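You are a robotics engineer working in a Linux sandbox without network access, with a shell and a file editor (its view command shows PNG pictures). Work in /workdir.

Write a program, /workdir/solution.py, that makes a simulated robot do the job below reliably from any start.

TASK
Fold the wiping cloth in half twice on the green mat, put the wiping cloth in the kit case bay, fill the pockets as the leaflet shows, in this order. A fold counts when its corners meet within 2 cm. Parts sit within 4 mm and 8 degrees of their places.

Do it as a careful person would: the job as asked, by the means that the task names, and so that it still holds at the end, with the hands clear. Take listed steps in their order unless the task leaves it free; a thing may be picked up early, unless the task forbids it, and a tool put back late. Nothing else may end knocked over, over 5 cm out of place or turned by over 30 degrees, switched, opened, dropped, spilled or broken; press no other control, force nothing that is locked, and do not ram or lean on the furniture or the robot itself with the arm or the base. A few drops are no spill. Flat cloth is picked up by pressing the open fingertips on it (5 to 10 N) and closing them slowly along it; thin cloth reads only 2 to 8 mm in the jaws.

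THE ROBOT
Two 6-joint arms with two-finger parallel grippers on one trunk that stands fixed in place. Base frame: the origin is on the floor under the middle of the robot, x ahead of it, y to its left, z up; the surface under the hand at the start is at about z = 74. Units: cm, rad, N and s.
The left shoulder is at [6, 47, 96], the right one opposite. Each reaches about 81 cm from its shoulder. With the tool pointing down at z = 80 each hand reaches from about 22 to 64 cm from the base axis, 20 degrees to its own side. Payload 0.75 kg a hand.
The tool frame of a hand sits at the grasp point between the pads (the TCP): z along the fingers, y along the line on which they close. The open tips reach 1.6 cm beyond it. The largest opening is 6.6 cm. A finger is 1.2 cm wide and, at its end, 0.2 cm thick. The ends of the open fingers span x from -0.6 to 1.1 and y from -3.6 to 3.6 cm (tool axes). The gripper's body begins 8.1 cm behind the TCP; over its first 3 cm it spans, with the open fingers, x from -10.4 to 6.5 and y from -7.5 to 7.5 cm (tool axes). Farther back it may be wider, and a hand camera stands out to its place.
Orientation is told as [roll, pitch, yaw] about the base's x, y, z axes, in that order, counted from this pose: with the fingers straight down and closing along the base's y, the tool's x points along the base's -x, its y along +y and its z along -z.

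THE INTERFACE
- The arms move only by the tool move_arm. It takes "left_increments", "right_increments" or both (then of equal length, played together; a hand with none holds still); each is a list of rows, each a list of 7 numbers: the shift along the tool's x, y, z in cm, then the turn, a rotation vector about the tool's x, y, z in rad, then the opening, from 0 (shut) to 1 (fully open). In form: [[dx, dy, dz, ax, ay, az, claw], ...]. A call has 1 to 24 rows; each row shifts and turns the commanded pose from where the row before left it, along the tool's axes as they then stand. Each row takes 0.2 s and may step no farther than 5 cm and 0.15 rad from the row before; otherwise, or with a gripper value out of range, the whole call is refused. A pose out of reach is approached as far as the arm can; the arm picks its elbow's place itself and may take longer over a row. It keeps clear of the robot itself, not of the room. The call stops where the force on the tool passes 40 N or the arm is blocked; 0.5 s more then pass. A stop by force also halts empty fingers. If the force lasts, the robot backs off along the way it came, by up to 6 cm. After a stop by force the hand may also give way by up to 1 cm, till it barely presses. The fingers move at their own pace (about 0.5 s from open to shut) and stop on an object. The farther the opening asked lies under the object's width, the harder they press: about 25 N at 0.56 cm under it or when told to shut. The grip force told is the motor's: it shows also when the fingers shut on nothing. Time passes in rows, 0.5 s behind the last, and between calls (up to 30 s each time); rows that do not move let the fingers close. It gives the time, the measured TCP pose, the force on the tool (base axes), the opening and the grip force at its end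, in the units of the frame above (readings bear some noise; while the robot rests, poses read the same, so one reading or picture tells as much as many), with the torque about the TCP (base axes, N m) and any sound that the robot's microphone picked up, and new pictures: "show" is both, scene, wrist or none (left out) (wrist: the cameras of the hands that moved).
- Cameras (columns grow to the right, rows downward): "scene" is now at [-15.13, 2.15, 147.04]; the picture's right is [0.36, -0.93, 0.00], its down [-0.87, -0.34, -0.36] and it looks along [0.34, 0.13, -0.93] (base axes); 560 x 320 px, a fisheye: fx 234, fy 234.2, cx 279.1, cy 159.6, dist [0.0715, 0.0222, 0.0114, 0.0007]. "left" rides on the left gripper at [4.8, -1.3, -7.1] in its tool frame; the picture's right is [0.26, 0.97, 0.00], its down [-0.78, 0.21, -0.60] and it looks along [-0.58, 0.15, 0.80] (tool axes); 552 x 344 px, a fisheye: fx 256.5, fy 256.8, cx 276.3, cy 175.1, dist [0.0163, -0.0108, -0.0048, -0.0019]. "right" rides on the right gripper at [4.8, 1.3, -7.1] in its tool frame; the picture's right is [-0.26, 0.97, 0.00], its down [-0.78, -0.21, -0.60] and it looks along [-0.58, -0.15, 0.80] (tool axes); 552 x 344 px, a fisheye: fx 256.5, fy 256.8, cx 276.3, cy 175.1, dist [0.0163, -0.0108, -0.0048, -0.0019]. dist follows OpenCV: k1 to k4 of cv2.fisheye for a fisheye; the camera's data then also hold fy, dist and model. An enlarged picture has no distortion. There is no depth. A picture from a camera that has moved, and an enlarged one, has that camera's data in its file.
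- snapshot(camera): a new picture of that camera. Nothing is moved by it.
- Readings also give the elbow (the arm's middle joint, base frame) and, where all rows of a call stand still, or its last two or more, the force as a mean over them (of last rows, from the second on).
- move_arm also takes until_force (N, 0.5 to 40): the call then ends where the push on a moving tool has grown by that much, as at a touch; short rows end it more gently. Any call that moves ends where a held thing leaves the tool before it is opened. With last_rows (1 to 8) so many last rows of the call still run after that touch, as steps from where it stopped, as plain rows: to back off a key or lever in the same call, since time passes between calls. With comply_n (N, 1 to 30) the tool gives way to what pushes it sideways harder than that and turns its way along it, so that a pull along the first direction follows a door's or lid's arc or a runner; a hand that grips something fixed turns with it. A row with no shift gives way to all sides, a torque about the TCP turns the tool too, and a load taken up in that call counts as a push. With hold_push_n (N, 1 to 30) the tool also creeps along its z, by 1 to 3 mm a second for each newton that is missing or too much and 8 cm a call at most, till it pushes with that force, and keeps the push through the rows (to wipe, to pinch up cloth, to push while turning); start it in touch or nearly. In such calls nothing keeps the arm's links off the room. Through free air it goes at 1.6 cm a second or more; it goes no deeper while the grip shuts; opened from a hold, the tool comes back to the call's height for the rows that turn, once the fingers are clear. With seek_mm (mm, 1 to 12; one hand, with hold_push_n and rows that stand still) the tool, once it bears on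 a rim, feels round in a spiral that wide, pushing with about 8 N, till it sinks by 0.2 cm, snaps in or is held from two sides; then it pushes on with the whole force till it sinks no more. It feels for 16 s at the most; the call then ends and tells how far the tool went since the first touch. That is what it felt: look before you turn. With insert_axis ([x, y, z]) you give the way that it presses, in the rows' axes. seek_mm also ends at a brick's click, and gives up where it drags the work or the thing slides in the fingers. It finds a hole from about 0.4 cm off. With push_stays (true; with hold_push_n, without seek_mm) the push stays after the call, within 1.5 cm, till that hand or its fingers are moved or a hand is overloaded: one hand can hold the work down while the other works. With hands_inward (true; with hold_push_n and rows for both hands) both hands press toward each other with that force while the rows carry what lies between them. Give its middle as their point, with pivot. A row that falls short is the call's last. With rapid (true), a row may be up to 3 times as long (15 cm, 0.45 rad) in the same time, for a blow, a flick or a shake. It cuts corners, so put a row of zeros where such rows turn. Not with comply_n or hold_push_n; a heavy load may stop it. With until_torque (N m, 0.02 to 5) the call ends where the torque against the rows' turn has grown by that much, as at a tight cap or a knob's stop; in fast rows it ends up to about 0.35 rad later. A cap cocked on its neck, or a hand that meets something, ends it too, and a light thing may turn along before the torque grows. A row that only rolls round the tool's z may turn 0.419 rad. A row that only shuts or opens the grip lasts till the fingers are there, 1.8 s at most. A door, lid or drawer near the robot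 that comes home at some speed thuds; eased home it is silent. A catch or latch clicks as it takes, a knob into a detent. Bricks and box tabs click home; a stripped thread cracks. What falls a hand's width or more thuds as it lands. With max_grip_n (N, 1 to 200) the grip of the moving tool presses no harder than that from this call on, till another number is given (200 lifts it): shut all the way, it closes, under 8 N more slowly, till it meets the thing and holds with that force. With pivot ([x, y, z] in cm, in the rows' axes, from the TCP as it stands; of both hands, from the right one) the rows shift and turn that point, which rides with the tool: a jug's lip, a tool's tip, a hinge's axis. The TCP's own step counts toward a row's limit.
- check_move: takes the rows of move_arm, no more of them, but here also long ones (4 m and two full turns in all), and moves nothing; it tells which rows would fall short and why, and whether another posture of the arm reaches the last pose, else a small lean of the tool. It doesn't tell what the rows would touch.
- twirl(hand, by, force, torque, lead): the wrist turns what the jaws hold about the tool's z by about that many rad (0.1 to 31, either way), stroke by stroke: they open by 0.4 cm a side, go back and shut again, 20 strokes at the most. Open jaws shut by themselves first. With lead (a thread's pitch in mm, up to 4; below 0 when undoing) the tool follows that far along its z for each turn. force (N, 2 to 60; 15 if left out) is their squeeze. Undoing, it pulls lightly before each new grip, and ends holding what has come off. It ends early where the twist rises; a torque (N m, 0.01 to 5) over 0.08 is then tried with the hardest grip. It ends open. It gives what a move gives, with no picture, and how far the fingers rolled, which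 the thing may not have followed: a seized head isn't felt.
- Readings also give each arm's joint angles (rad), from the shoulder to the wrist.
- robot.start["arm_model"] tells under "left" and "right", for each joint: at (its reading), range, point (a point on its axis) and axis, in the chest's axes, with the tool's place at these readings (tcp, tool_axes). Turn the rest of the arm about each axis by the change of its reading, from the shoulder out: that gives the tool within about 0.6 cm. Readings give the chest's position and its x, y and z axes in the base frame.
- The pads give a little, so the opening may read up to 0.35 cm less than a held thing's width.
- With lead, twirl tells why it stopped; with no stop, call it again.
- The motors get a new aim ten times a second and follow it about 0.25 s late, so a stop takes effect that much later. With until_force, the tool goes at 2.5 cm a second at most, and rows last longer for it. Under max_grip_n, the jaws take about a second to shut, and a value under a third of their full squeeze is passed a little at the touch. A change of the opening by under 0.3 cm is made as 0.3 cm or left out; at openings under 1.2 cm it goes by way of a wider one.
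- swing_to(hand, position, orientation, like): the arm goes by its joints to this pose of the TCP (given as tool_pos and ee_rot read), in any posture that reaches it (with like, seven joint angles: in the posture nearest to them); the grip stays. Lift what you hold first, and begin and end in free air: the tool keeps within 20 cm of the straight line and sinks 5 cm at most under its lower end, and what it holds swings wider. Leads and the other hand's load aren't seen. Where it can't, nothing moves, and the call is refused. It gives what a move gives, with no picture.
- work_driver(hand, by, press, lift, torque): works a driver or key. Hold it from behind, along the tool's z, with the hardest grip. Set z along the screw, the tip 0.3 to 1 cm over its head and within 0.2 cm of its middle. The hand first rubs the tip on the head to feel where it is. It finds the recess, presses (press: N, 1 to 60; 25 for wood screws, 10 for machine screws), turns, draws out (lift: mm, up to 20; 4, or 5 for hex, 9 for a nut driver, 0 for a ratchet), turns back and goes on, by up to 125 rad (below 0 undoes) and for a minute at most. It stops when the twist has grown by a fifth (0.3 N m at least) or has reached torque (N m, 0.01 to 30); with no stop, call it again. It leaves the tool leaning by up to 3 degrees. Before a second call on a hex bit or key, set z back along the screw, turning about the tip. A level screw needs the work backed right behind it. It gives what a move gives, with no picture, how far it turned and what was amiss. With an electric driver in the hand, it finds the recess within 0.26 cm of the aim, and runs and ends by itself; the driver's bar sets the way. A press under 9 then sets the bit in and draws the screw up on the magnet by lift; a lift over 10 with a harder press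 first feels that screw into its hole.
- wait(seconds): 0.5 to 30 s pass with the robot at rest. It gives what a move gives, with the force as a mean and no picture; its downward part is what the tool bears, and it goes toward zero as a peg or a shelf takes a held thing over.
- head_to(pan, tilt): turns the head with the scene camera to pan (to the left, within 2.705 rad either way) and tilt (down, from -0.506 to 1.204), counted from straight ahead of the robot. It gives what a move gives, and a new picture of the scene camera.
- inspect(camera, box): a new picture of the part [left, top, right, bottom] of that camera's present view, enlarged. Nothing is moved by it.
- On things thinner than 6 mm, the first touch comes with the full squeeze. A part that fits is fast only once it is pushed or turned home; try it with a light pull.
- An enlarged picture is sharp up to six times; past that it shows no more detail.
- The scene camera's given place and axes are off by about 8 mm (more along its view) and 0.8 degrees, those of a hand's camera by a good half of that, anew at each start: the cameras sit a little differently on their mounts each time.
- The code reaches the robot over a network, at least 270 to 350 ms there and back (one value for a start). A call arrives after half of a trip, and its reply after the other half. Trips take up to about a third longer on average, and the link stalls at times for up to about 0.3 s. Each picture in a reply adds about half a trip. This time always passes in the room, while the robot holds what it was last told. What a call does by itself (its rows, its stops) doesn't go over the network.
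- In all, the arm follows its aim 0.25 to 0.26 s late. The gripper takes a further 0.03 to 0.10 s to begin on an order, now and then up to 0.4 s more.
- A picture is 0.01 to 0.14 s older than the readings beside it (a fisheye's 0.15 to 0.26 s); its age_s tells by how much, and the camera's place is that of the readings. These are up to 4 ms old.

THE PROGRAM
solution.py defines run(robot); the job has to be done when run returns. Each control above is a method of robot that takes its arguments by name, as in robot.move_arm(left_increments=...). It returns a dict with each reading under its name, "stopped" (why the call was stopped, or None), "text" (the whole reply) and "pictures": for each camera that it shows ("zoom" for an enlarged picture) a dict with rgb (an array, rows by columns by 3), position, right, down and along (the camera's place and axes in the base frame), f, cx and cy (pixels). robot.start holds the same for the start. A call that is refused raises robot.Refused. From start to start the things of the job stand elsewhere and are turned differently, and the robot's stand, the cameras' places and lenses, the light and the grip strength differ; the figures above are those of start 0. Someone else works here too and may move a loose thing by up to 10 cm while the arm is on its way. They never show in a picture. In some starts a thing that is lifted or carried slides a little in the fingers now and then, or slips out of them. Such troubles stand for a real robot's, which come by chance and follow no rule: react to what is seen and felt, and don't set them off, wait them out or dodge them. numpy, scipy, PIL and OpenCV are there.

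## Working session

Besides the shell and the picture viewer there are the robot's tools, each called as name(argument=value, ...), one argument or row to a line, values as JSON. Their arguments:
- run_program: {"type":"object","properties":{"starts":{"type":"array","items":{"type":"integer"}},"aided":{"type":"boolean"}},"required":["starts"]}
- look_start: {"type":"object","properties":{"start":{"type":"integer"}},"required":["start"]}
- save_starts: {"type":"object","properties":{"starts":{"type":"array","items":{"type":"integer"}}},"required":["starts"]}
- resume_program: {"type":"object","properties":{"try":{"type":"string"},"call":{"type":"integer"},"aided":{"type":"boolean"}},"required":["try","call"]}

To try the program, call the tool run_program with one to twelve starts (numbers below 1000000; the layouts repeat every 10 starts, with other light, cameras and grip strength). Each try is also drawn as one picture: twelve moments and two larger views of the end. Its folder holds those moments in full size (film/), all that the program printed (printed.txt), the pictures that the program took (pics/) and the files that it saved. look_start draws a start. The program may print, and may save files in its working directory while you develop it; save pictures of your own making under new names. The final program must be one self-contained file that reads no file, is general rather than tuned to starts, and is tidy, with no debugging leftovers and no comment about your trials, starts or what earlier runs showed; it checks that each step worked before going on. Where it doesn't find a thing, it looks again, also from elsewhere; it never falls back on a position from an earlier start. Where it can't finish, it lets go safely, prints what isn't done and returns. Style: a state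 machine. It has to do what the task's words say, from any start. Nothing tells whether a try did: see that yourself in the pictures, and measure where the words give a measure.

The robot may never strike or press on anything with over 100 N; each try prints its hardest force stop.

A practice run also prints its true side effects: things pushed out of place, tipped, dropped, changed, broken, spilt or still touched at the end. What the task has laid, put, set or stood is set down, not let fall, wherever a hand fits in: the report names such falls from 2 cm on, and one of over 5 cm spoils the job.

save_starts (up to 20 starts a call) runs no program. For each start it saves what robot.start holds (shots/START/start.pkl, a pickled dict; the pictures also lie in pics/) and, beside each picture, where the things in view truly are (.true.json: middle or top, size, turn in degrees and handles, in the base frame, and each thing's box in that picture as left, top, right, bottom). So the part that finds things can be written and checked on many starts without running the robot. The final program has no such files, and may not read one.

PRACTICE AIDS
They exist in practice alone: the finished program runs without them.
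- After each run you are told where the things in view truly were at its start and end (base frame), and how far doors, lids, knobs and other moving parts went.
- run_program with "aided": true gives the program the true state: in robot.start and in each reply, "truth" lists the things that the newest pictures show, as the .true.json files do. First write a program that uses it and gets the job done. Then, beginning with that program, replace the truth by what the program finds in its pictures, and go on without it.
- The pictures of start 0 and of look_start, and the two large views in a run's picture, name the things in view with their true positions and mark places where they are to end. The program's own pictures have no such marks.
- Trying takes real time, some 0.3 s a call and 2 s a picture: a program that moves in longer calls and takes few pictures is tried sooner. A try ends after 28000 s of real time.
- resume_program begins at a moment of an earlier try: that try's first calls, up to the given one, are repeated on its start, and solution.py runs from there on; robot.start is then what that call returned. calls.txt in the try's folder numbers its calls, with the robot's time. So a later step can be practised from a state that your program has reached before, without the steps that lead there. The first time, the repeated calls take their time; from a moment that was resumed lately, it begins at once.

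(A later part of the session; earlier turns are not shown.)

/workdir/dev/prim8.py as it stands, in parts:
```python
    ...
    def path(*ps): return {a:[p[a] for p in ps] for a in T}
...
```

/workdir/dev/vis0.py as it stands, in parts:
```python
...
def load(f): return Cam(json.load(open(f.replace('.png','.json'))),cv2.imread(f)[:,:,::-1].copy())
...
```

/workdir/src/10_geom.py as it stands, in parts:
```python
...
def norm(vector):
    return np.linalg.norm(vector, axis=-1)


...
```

View /workdir/view/a.png

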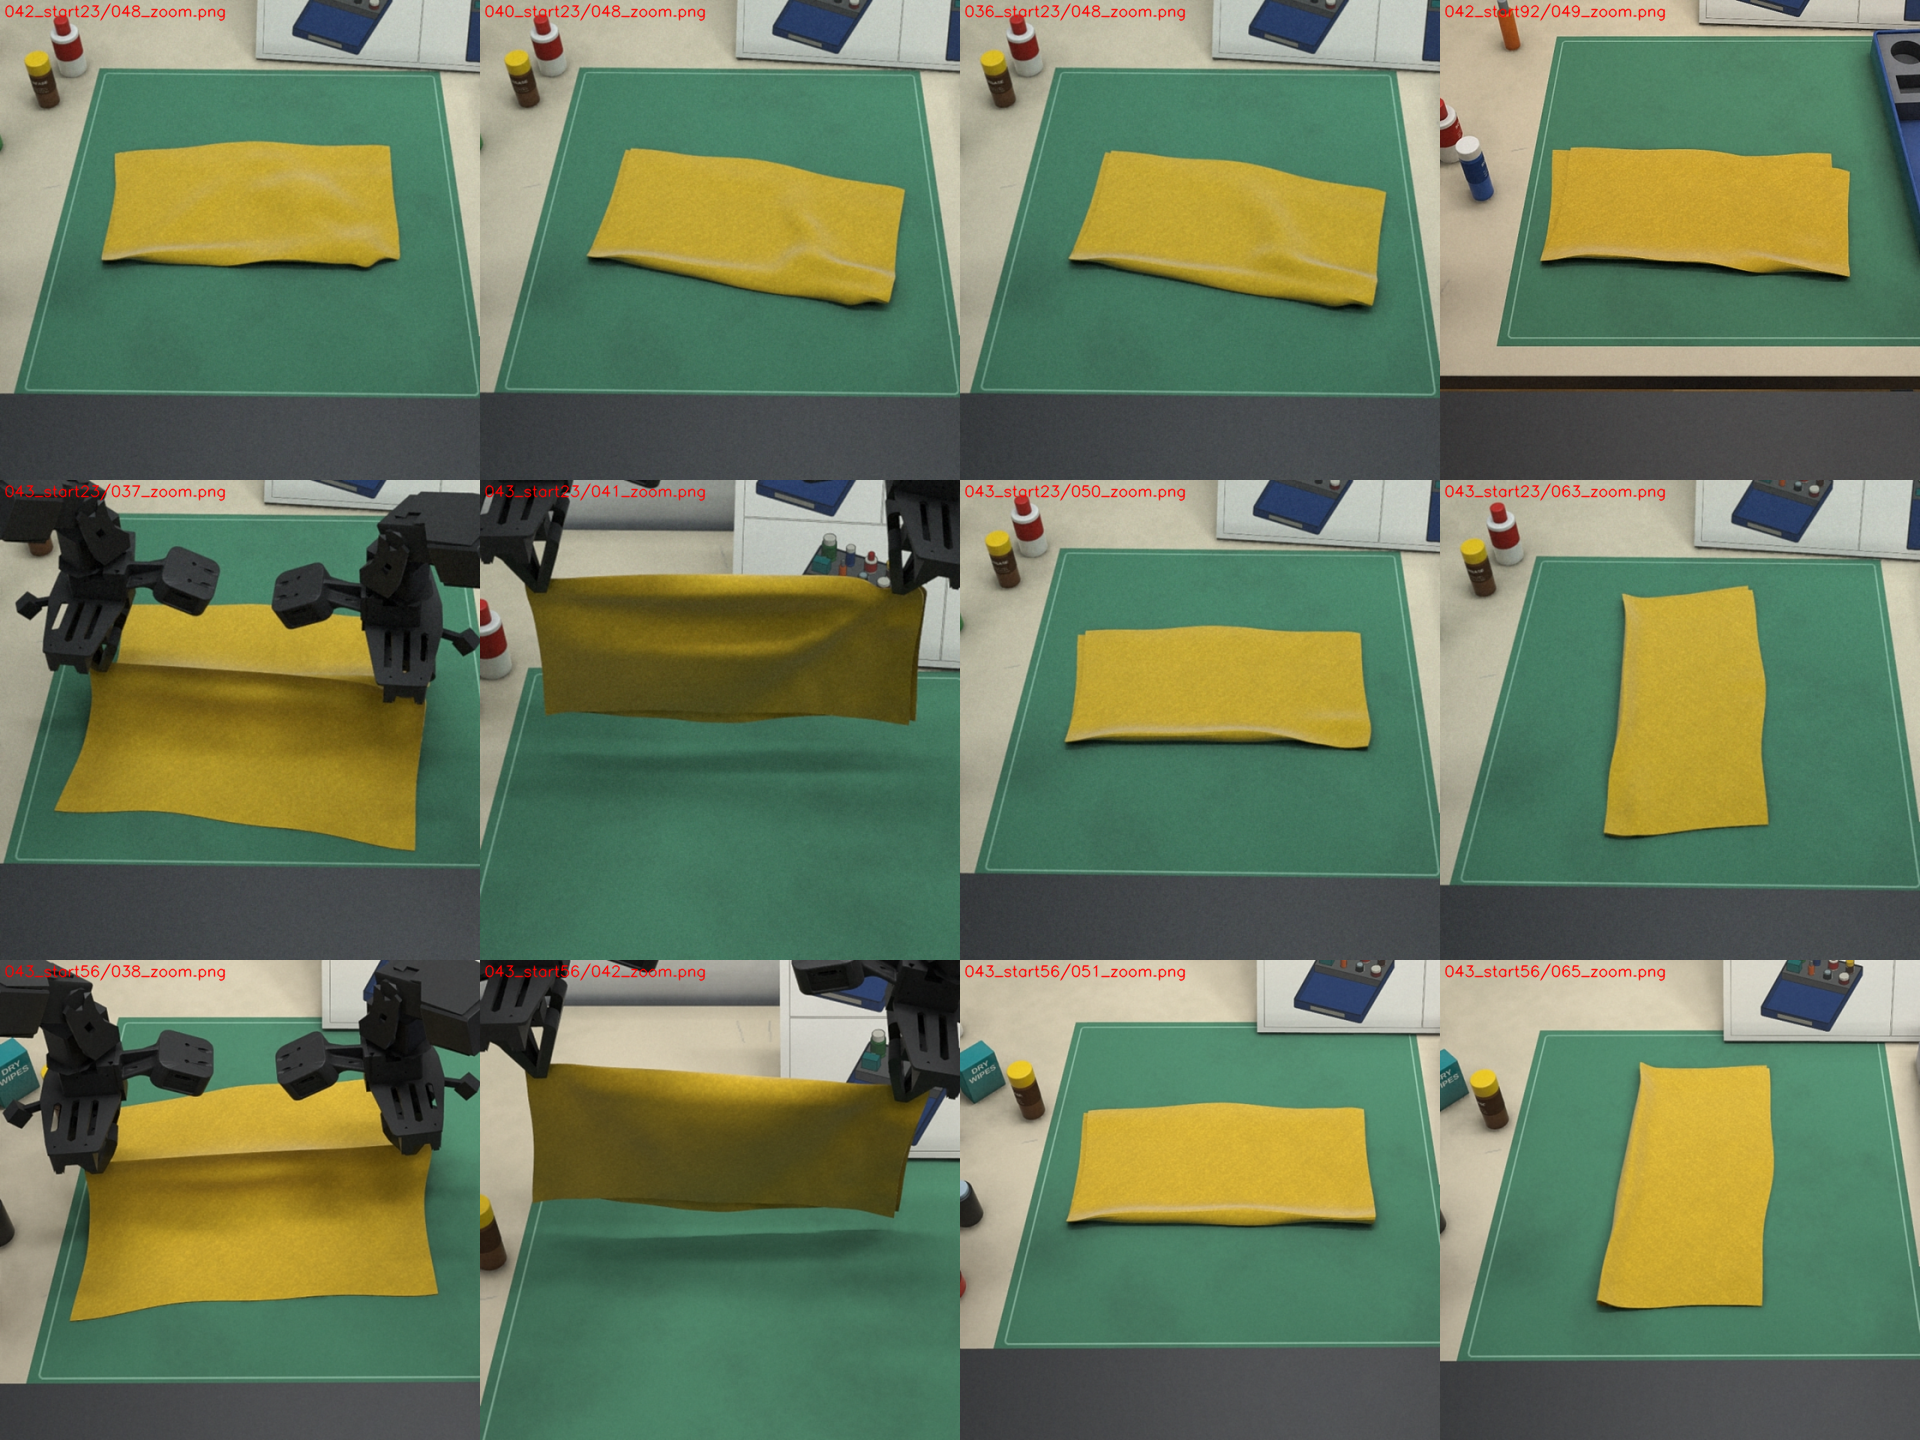

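```bash
cd /workdir; cat > dev/mv.py <<'E'
import pickle,glob,os,numpy as np
n=0
for d in sorted(glob.glob('/workdir/runs/0*')):
    if not os.path.exists(d+'/log.pkl') or not os.path.exists(d+'/start.pkl'): continue
    log=pickle.load(open(d+'/log.pkl','rb')); st=pickle.load(open(d+'/start.pkl','rb'))
    if not st.get('truth') or d.split('/')[-1].startswith('045'): continue
    n+=1; T={t['name']:(t,0) for t in st['truth']}; last=st; first=True
    for e in log:
        r=e['r']
        if 'left_tool_pos' in r: last=r
        if 'hold_push_n' in e['kw']: first=False
        for t in r.get('truth') or []:
            k=t['name']
            if k in T and 'centre' in t and (k!='wiping cloth' or first) and 'bay' not in k:
                dd=np.array(t['centre'])-T[k][0]['centre']
                if np.linalg.norm(dd)>2: print(os.path.basename(d),k,dd.round(1),'yaw',round(t.get('yaw',0)-T[k][0].get('yaw',0)),'calls',T[k][1],e['n'],'at',t['centre'],last['left_tool_pos'],last['right_tool_pos'])
            T[k]=(t,e['n'])
print(n)
E
python3 dev/mv.py 2>&1 | cut -c1-190 | tail -70
```

```text
044_start86 black coax plug [ 0.  -4.8  0. ] yaw -1 calls 37 37 at [37.7, -56.4, 74.7] [45.79, 38.75, 90.71] [56.4, -29.59, 84.17]
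044_start86 black coax plug [0.  4.8 0. ] yaw 1 calls 37 38 at [37.7, -51.6, 74.7] [63.39, 42.68, 89.81] [56.51, -35.47, 85.74]
044_start86 black coax plug [ 0.  -4.8  0. ] yaw -1 calls 38 38 at [37.7, -56.4, 74.7] [63.39, 42.68, 89.81] [56.51, -35.47, 85.74]
044_start86 black coax plug [0.  4.8 0. ] yaw 1 calls 38 39 at [37.7, -51.6, 74.7] [63.39, 42.68, 89.81] [56.51, -35.47, 85.74]
044_start86 black coax plug [ 0.  -4.8  0. ] yaw -1 calls 39 39 at [37.7, -56.4, 74.7] [63.39, 42.68, 89.81] [56.51, -35.47, 85.74]
044_start86 black coax plug [0.  4.8 0. ] yaw 1 calls 39 40 at [37.7, -51.6, 74.7] [63.39, 42.68, 89.81] [56.51, -35.47, 85.74]
044_start86 black coax plug [ 0.  -4.8  0. ] yaw -1 calls 40 40 at [37.7, -56.4, 74.7] [63.39, 42.68, 89.81] [56.51, -35.47, 85.74]
044_start86 black coax plug [0.  4.8 0. ] yaw 1 calls 40 41 at [37.7, -51.6, 74.7] [63.37, 42.74, 93.41] [56.55, -35.47, 85.86]
044_start86 black coax plug [ 0.  -4.8  0. ] yaw -1 calls 41 41 at [37.7, -56.4, 74.7] [63.37, 42.74, 93.41] [56.55, -35.47, 85.86]
044_start86 black coax plug [0.  4.8 0. ] yaw 1 calls 41 42 at [37.7, -51.6, 74.7] [50.47, 29.92, 88.33] [56.63, -41.63, 86.2]
044_start86 black coax plug [ 0.  -4.8  0. ] yaw -1 calls 42 42 at [37.7, -56.4, 74.7] [50.47, 29.92, 88.33] [56.63, -41.63, 86.2]
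044_start86 black coax plug [0.  4.8 0. ] yaw 1 calls 42 43 at [37.7, -51.6, 74.7] [50.47, 29.92, 88.33] [56.63, -41.63, 86.2]
044_start86 black coax plug [ 0.  -4.8  0. ] yaw -1 calls 43 43 at [37.7, -56.4, 74.7] [50.47, 29.92, 88.33] [56.63, -41.63, 86.2]
044_start86 black coax plug [0.  4.8 0. ] yaw 1 calls 43 44 at [37.7, -51.6, 74.7] [50.47, 29.92, 88.33] [56.63, -41.63, 86.2]
044_start86 black coax plug [ 0.  -4.8  0. ] yaw -1 calls 44 44 at [37.7, -56.4, 74.7] [50.47, 29.92, 88.33] [56.63, -41.63, 86.2]
044_start86 yellow coax plug [ 0.  -4.8  0. ] yaw 2 calls 45 45 at [45.3, -56.4, 74.7] [50.47, 29.92, 88.33] [56.63, -41.63, 86.2]
044_start86 black coax plug [0.  4.8 0. ] yaw 1 calls 44 45 at [37.7, -51.6, 74.7] [50.47, 29.92, 88.33] [56.63, -41.63, 86.2]
044_start86 yellow coax plug [0.  4.8 0. ] yaw -2 calls 45 46 at [45.3, -51.6, 74.7] [50.04, 30.08, 89.82] [56.65, -41.66, 86.25]
044_start86 yellow coax plug [ 0.  -4.8  0. ] yaw 2 calls 46 46 at [45.3, -56.4, 74.7] [50.04, 30.08, 89.82] [56.65, -41.66, 86.25]
044_start86 yellow coax plug [0.  4.8 0. ] yaw -2 calls 46 47 at [45.3, -51.6, 74.7] [54.19, 35.81, 90.54] [51.34, -23.58, 86.38]
044_start86 black coax plug [ 0.  -4.8  0. ] yaw -1 calls 54 54 at [37.7, -56.4, 74.7] [27.39, 42.92, 90.22] [51.32, -29.46, 85.24]
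044_start86 black coax plug [0.  4.8 0. ] yaw 1 calls 54 55 at [37.7, -51.6, 74.7] [27.02, 42.93, 93.09] [51.29, -29.49, 85.27]
044_start86 black coax plug [ 0.  -4.8  0. ] yaw -1 calls 55 55 at [37.7, -56.4, 74.7] [27.02, 42.93, 93.09] [51.29, -29.49, 85.27]
044_start86 black coax plug [0.  4.8 0. ] yaw 1 calls 55 56 at [37.7, -51.6, 74.7] [36.46, 33.46, 89.0] [51.18, -35.49, 86.01]
044_start86 black coax plug [ 0.  -4.8  0. ] yaw -1 calls 56 56 at [37.7, -56.4, 74.7] [36.46, 33.46, 89.0] [51.18, -35.49, 86.01]
044_start86 black coax plug [0.  4.8 0. ] yaw 1 calls 56 57 at [37.7, -51.6, 74.7] [36.46, 33.46, 89.0] [51.18, -35.49, 86.01]
044_start86 black coax plug [ 0.  -4.8  0. ] yaw -1 calls 57 57 at [37.7, -56.4, 74.7] [36.46, 33.46, 89.0] [51.18, -35.49, 86.01]
044_start86 black coax plug [0.  4.8 0. ] yaw 1 calls 57 58 at [37.7, -51.6, 74.7] [36.46, 33.46, 89.0] [51.18, -35.49, 86.01]
044_start86 black coax plug [ 0.  -4.8  0. ] yaw -1 calls 58 58 at [37.7, -56.4, 74.7] [36.46, 33.46, 89.0] [51.18, -35.49, 86.01]
044_start86 black coax plug [0.  4.8 0. ] yaw 1 calls 58 59 at [37.7, -51.6, 74.7] [36.02, 33.61, 91.3] [51.17, -35.5, 86.05]
044_start86 black coax plug [ 0.  -4.8  0. ] yaw -1 calls 59 59 at [37.7, -56.4, 74.7] [36.02, 33.61, 91.3] [51.17, -35.5, 86.05]
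044_start86 black coax plug [0.  4.8 0. ] yaw 1 calls 59 60 at [37.7, -51.6, 74.7] [27.97, 32.89, 89.43] [51.35, -41.61, 86.09]
044_start86 black coax plug [ 0.  -4.8  0. ] yaw -1 calls 60 60 at [37.7, -56.4, 74.7] [27.97, 32.89, 89.43] [51.35, -41.61, 86.09]
044_start86 black coax plug [0.  4.8 0. ] yaw 1 calls 60 61 at [37.7, -51.6, 74.7] [27.97, 32.89, 89.43] [51.35, -41.61, 86.09]
044_start86 black coax plug [ 0.  -4.8  0. ] yaw -1 calls 61 61 at [37.7, -56.4, 74.7] [27.97, 32.89, 89.43] [51.35, -41.61, 86.09]
044_start86 black coax plug [0.  4.8 0. ] yaw 1 calls 61 62 at [37.7, -51.6, 74.7] [27.97, 32.89, 89.43] [51.35, -41.61, 86.09]
044_start86 black coax plug [ 0.  -4.8  0. ] yaw -1 calls 62 62 at [37.7, -56.4, 74.7] [27.97, 32.89, 89.43] [51.35, -41.61, 86.09]
044_start86 black coax plug [0.  4.8 0. ] yaw 1 calls 62 63 at [37.7, -51.6, 74.7] [27.63, 33.1, 92.06] [51.3, -41.62, 86.12]
044_start86 black coax plug [ 0.  -4.8  0. ] yaw -1 calls 63 63 at [37.7, -56.4, 74.7] [27.63, 33.1, 92.06] [51.3, -41.62, 86.12]
044_start97 black coax plug [ 0.  -4.8  0. ] yaw -1 calls 1 1 at [37.7, -56.4, 74.7] [30.24, 44.81, 105.9] [30.26, -45.04, 105.69]
044_start97 black coax plug [0.  4.8 0. ] yaw 1 calls 1 2 at [37.7, -51.6, 74.7] [30.14, 44.86, 105.89] [30.21, -45.18, 105.71]
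044_start97 black coax plug [ 0.  -4.8  0. ] yaw -1 calls 2 2 at [37.7, -56.4, 74.7] [30.14, 44.86, 105.89] [30.21, -45.18, 105.71]
044_start97 black coax plug [0.  4.8 0. ] yaw 1 calls 2 3 at [37.7, -51.6, 74.7] [30.14, 44.86, 105.89] [30.21, -45.18, 105.71]
044_start97 black coax plug [ 0.  -4.8  0. ] yaw -1 calls 3 3 at [37.7, -56.4, 74.7] [30.14, 44.86, 105.89] [30.21, -45.18, 105.71]
044_start97 black coax plug [0.  4.8 0. ] yaw 1 calls 3 7 at [37.7, -51.6, 74.7] [28.04, 20.87, 89.29] [27.69, -10.65, 89.38]
044_start97 black coax plug [ 0.  -4.8  0. ] yaw -1 calls 21 22 at [37.7, -56.4, 74.7] [20.02, 70.36, 105.68] [22.18, -64.22, 105.03]
044_start97 black coax plug [0.  4.8 0. ] yaw 1 calls 22 22 at [37.7, -51.6, 74.7] [20.02, 70.36, 105.68] [22.18, -64.22, 105.03]
044_start97 black coax plug [ 0.  -4.8  0. ] yaw -1 calls 22 23 at [37.7, -56.4, 74.7] [20.04, 70.36, 105.66] [22.19, -64.1, 104.93]
044_start97 black coax plug [0.  4.8 0. ] yaw 1 calls 23 23 at [37.7, -51.6, 74.7] [20.04, 70.36, 105.66] [22.19, -64.1, 104.93]
044_start97 black coax plug [ 0.  -4.8  0. ] yaw -1 calls 23 24 at [37.7, -56.4, 74.7] [20.04, 70.36, 105.66] [22.19, -64.1, 104.93]
044_start97 black coax plug [0.  4.8 0. ] yaw 1 calls 24 24 at [37.7, -51.6, 74.7] [20.04, 70.36, 105.66] [22.19, -64.1, 104.93]
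044_start97 black coax plug [ 0.  -4.8  0. ] yaw -1 calls 24 25 at [37.7, -56.4, 74.7] [20.04, 70.36, 105.66] [22.19, -64.1, 104.93]
044_start97 black coax plug [0.  4.8 0. ] yaw 1 calls 25 25 at [37.7, -51.6, 74.7] [20.04, 70.36, 105.66] [22.19, -64.1, 104.93]
044_start97 black coax plug [ 0.  -4.8  0. ] yaw -1 calls 25 26 at [37.7, -56.4, 74.7] [20.04, 70.36, 105.66] [22.19, -64.1, 104.93]
044_start97 black coax plug [0.  4.8 0. ] yaw 1 calls 26 26 at [37.7, -51.6, 74.7] [20.04, 70.36, 105.66] [22.19, -64.1, 104.93]
044_start97 black coax plug [ 0.  -4.8  0. ] yaw -1 calls 26 27 at [37.7, -56.4, 74.7] [20.05, 70.36, 105.66] [22.19, -64.06, 104.91]
044_start97 black coax plug [0.  4.8 0. ] yaw 1 calls 27 27 at [37.7, -51.6, 74.7] [20.05, 70.36, 105.66] [22.19, -64.06, 104.91]
044_start97 black coax plug [ 0.  -4.8  0. ] yaw -1 calls 27 28 at [37.7, -56.4, 74.7] [20.05, 70.36, 105.66] [22.19, -64.06, 104.91]
044_start97 black coax plug [0.  4.8 0. ] yaw 1 calls 28 28 at [37.7, -51.6, 74.7] [20.05, 70.36, 105.66] [22.19, -64.06, 104.91]
044_start97 yellow coax plug [ 0.  -4.8  0. ] yaw 2 calls 30 31 at [45.3, -56.4, 74.7] [67.42, 32.5, 92.61] [49.33, -18.37, 85.22]
044_start97 yellow coax plug [0.  4.8 0. ] yaw -2 calls 44 45 at [45.3, -51.6, 74.7] [45.92, 43.19, 88.49] [51.76, -35.75, 85.79]
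044_start97 yellow coax plug [ 0.  -4.8  0. ] yaw 2 calls 53 54 at [45.3, -56.4, 74.7] [23.21, 38.31, 89.12] [45.02, -24.37, 84.57]
044_start97 black coax plug [ 0.  -4.8  0. ] yaw -1 calls 60 60 at [37.7, -56.4, 74.7] [40.81, 28.99, 89.25] [46.5, -36.34, 85.89]
044_start97 black coax plug [0.  4.8 0. ] yaw 1 calls 60 61 at [37.7, -51.6, 74.7] [40.81, 28.99, 89.25] [46.5, -36.34, 85.89]
044_start97 black coax plug [ 0.  -4.8  0. ] yaw -1 calls 61 61 at [37.7, -56.4, 74.7] [40.81, 28.99, 89.25] [46.5, -36.34, 85.89]
044_start97 black coax plug [0.  4.8 0. ] yaw 1 calls 61 62 at [37.7, -51.6, 74.7] [40.81, 28.99, 89.25] [46.5, -36.34, 85.89]
044_start97 black coax plug [ 0.  -4.8  0. ] yaw -1 calls 62 62 at [37.7, -56.4, 74.7] [40.81, 28.99, 89.25] [46.5, -36.34, 85.89]
044_start97 black coax plug [0.  4.8 0. ] yaw 1 calls 62 63 at [37.7, -51.6, 74.7] [40.32, 29.26, 91.51] [46.49, -36.36, 85.9]
044_start97 black coax plug [ 0.  -4.8  0. ] yaw -1 calls 63 63 at [37.7, -56.4, 74.7] [40.32, 29.26, 91.51] [46.49, -36.36, 85.9]
360
```

```bash
cd /workdir; python3 dev/mv.py 2>&1 | grep -vE 'coax|plug|jack|port' | cut -c1-190 > /tmp/o.txt; wc -l /tmp/o.txt; grep -v 'kit case' /tmp/o.txt | tail -25; grep 'kit case' /tmp/o.txt | tail -25
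```

```text
50 /tmp/o.txt
011_start124 leaflet [-4.   0.5  0. ] yaw 9 calls 33 34 at [69.2, -21.9, 87.3] [45.04, 18.07, 97.12] [49.3, -6.58, 95.38]
012_start324 leaflet [-2.   0.1  0. ] yaw 4 calls 31 32 at [70.9, -22.4, 87.3] [44.33, 19.55, 93.49] [49.09, -8.32, 92.9]
014_start614 leaflet [-9.5  2.5  0. ] yaw 16 calls 30 31 at [63.9, -19.9, 87.3] [41.69, 19.82, 109.55] [47.31, -8.13, 107.38]
014_start704 leaflet [-6.2  1.5  0. ] yaw 12 calls 30 31 at [67.2, -20.9, 87.3] [41.99, 19.82, 109.66] [47.47, -8.61, 106.99]
016_start44 leaflet [-2.2 -0.1  0. ] yaw 5 calls 27 28 at [71.4, -22.5, 87.3] [40.64, 13.27, 76.03] [41.01, -11.2, 75.57]
017_start343 swab tube [ 21.7 -35.   -2.7] yaw -135 calls 54 55 at [51.7, -0.8, 75.5] [48.0, 1.6, 75.99] [26.89, 6.31, 75.84]
025_start503 wiping cloth [-6.6 -8.9  1. ] yaw 0 calls 0 1 at [33.2, -2.8, 75.1] [30.06, 2.12, 79.08] [29.3, -6.43, 79.14]
025_start503 wiping cloth [-2.1  3.   3.2] yaw 0 calls 7 8 at [30.2, 0.8, 78.9] [29.23, 5.34, 92.26] [29.89, -11.39, 91.46]
025_start503 wiping cloth [-0.3  5.1 -3.9] yaw 0 calls 8 9 at [29.9, 5.9, 75.0] [34.5, 32.55, 98.84] [36.06, -32.44, 98.5]
026_start503 wiping cloth [-6.6 -8.9  1. ] yaw 0 calls 0 1 at [33.2, -2.8, 75.1] [30.06, 2.12, 79.08] [29.3, -6.43, 79.14]
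026_start503 wiping cloth [-4.8 -0.3 -0.1] yaw 0 calls 7 8 at [28.8, -3.1, 74.6] [27.2, 1.78, 76.11] [26.84, -7.38, 75.81]
027_start503 wiping cloth [-6.6 -8.9  1. ] yaw 0 calls 0 1 at [33.2, -2.8, 75.1] [30.06, 2.12, 79.08] [29.3, -6.43, 79.14]
360
031_start600 kit case [-1.9 -3.   0. ] yaw 4 calls 80 81 at [44.7, -28.3, 76.0] [41.73, 5.98, 76.41] [33.47, -5.62, 76.36]
031_start667 kit case [-3.  -0.7  0. ] yaw 2 calls 80 81 at [35.4, -28.8, 76.0] [43.67, -0.92, 76.37] [34.54, -7.03, 77.09]
031_start690 kit case [-2.1 -1.8  0. ] yaw 5 calls 80 81 at [44.5, -27.1, 76.0] [43.61, 4.13, 76.38] [33.92, -4.84, 76.52]
032_start755 kit case [-0.4  4.1  0. ] yaw -2 calls 94 95 at [45.6, -32.2, 76.0] [43.63, -4.78, 75.98] [42.17, -7.65, 77.29]
032_start755 kit case [ 0.9 -1.9  0. ] yaw -1 calls 110 111 at [47.5, -35.4, 76.0] [33.52, 32.98, 100.54] [46.91, -38.17, 79.09]
032_start755 kit case [-2.4 -3.   0. ] yaw 1 calls 111 112 at [45.1, -38.4, 76.0] [33.52, 32.99, 100.55] [44.26, -41.32, 85.27]
032_start766 kit case [-0.7  2.1  0. ] yaw -5 calls 94 95 at [42.9, -29.9, 76.0] [37.85, -4.49, 75.67] [36.34, -7.34, 77.32]
032_start811 kit case [0.  2.8 0. ] yaw -4 calls 94 95 at [46.9, -33.9, 76.0] [44.98, -6.33, 75.87] [43.06, -8.33, 78.02]
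032_start811 kit case [-1.2 -2.4  0. ] yaw 3 calls 110 111 at [45.7, -36.2, 76.0] [34.48, 32.27, 100.96] [38.82, -42.92, 77.55]
033_start56 kit case [ 1.8 -6.1  0. ] yaw 9 calls 113 114 at [45.7, -38.9, 76.0] [34.03, 33.33, 98.81] [37.86, -28.07, 79.52]
033_start56 kit case [ 3.9 -7.6  0. ] yaw 0 calls 115 116 at [49.6, -46.5, 76.0] [34.02, 33.34, 98.83] [37.81, -38.77, 78.94]
033_start56 kit case [ 1.7 -1.7  0. ] yaw -3 calls 117 118 at [51.3, -48.2, 76.0] [34.02, 33.36, 98.86] [37.45, -40.26, 76.68]
033_start67 kit case [ 2.9 -5.3  0. ] yaw 10 calls 112 113 at [41.3, -33.4, 76.0] [34.44, 32.68, 99.17] [32.61, -24.69, 80.43]
033_start67 kit case [ 3.4 -9.7  0. ] yaw 8 calls 114 115 at [44.7, -43.1, 76.0] [34.44, 32.68, 99.19] [33.78, -34.7, 79.92]
033_start78 kit case [ 1.5 -6.6  0. ] yaw 11 calls 113 114 at [49.1, -40.1, 76.0] [34.72, 32.07, 100.63] [41.32, -28.24, 79.58]
033_start78 kit case [ 2.1 -8.8  0. ] yaw 13 calls 115 116 at [51.2, -48.9, 76.0] [34.7, 32.09, 100.65] [40.1, -38.57, 79.28]
037_start30 kit case [-0.3 -2.9  0. ] yaw -1 calls 90 91 at [46.3, -28.2, 76.0] [47.91, 18.62, 85.56] [45.1, -4.85, 83.35]
037_start56 kit case [ 0.2 -2.8  0. ] yaw -1 calls 87 88 at [44.1, -35.6, 76.0] [47.56, 12.1, 76.77] [50.03, -12.34, 83.18]
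037_start67 kit case [ 0.  -3.7  0. ] yaw 0 calls 90 91 at [38.4, -31.8, 76.0] [46.77, 14.14, 85.59] [44.03, -8.94, 85.29]
040_start23 kit case [ 0.3 -2.3  0. ] yaw -1 calls 97 98 at [46.4, -38.5, 76.0] [54.54, 7.28, 84.49] [49.81, -14.13, 81.56]
040_start45 kit case [-0.3 -3.1  0. ] yaw -3 calls 97 98 at [45.7, -39.8, 76.0] [54.99, 7.88, 84.85] [51.48, -13.12, 84.31]
041_start1 kit case [ 0.  -6.3  0. ] yaw 6 calls 99 100 at [47.5, -44.3, 76.0] [51.71, 2.68, 85.28] [48.4, -19.99, 81.7]
041_start12 kit case [ 0.5 -4.4  0. ] yaw 3 calls 99 100 at [52.4, -36.7, 76.0] [53.66, 2.63, 84.32] [53.06, -18.93, 86.04]
041_start56 kit case [-0.7 -3.6  0. ] yaw -3 calls 99 100 at [43.2, -36.5, 76.0] [57.26, 8.1, 84.27] [56.07, -13.93, 84.23]
041_start67 kit case [ 0.  -2.8  0. ] yaw -1 calls 99 100 at [38.4, -30.9, 76.0] [49.21, 14.12, 85.59] [45.56, -7.39, 85.35]
```

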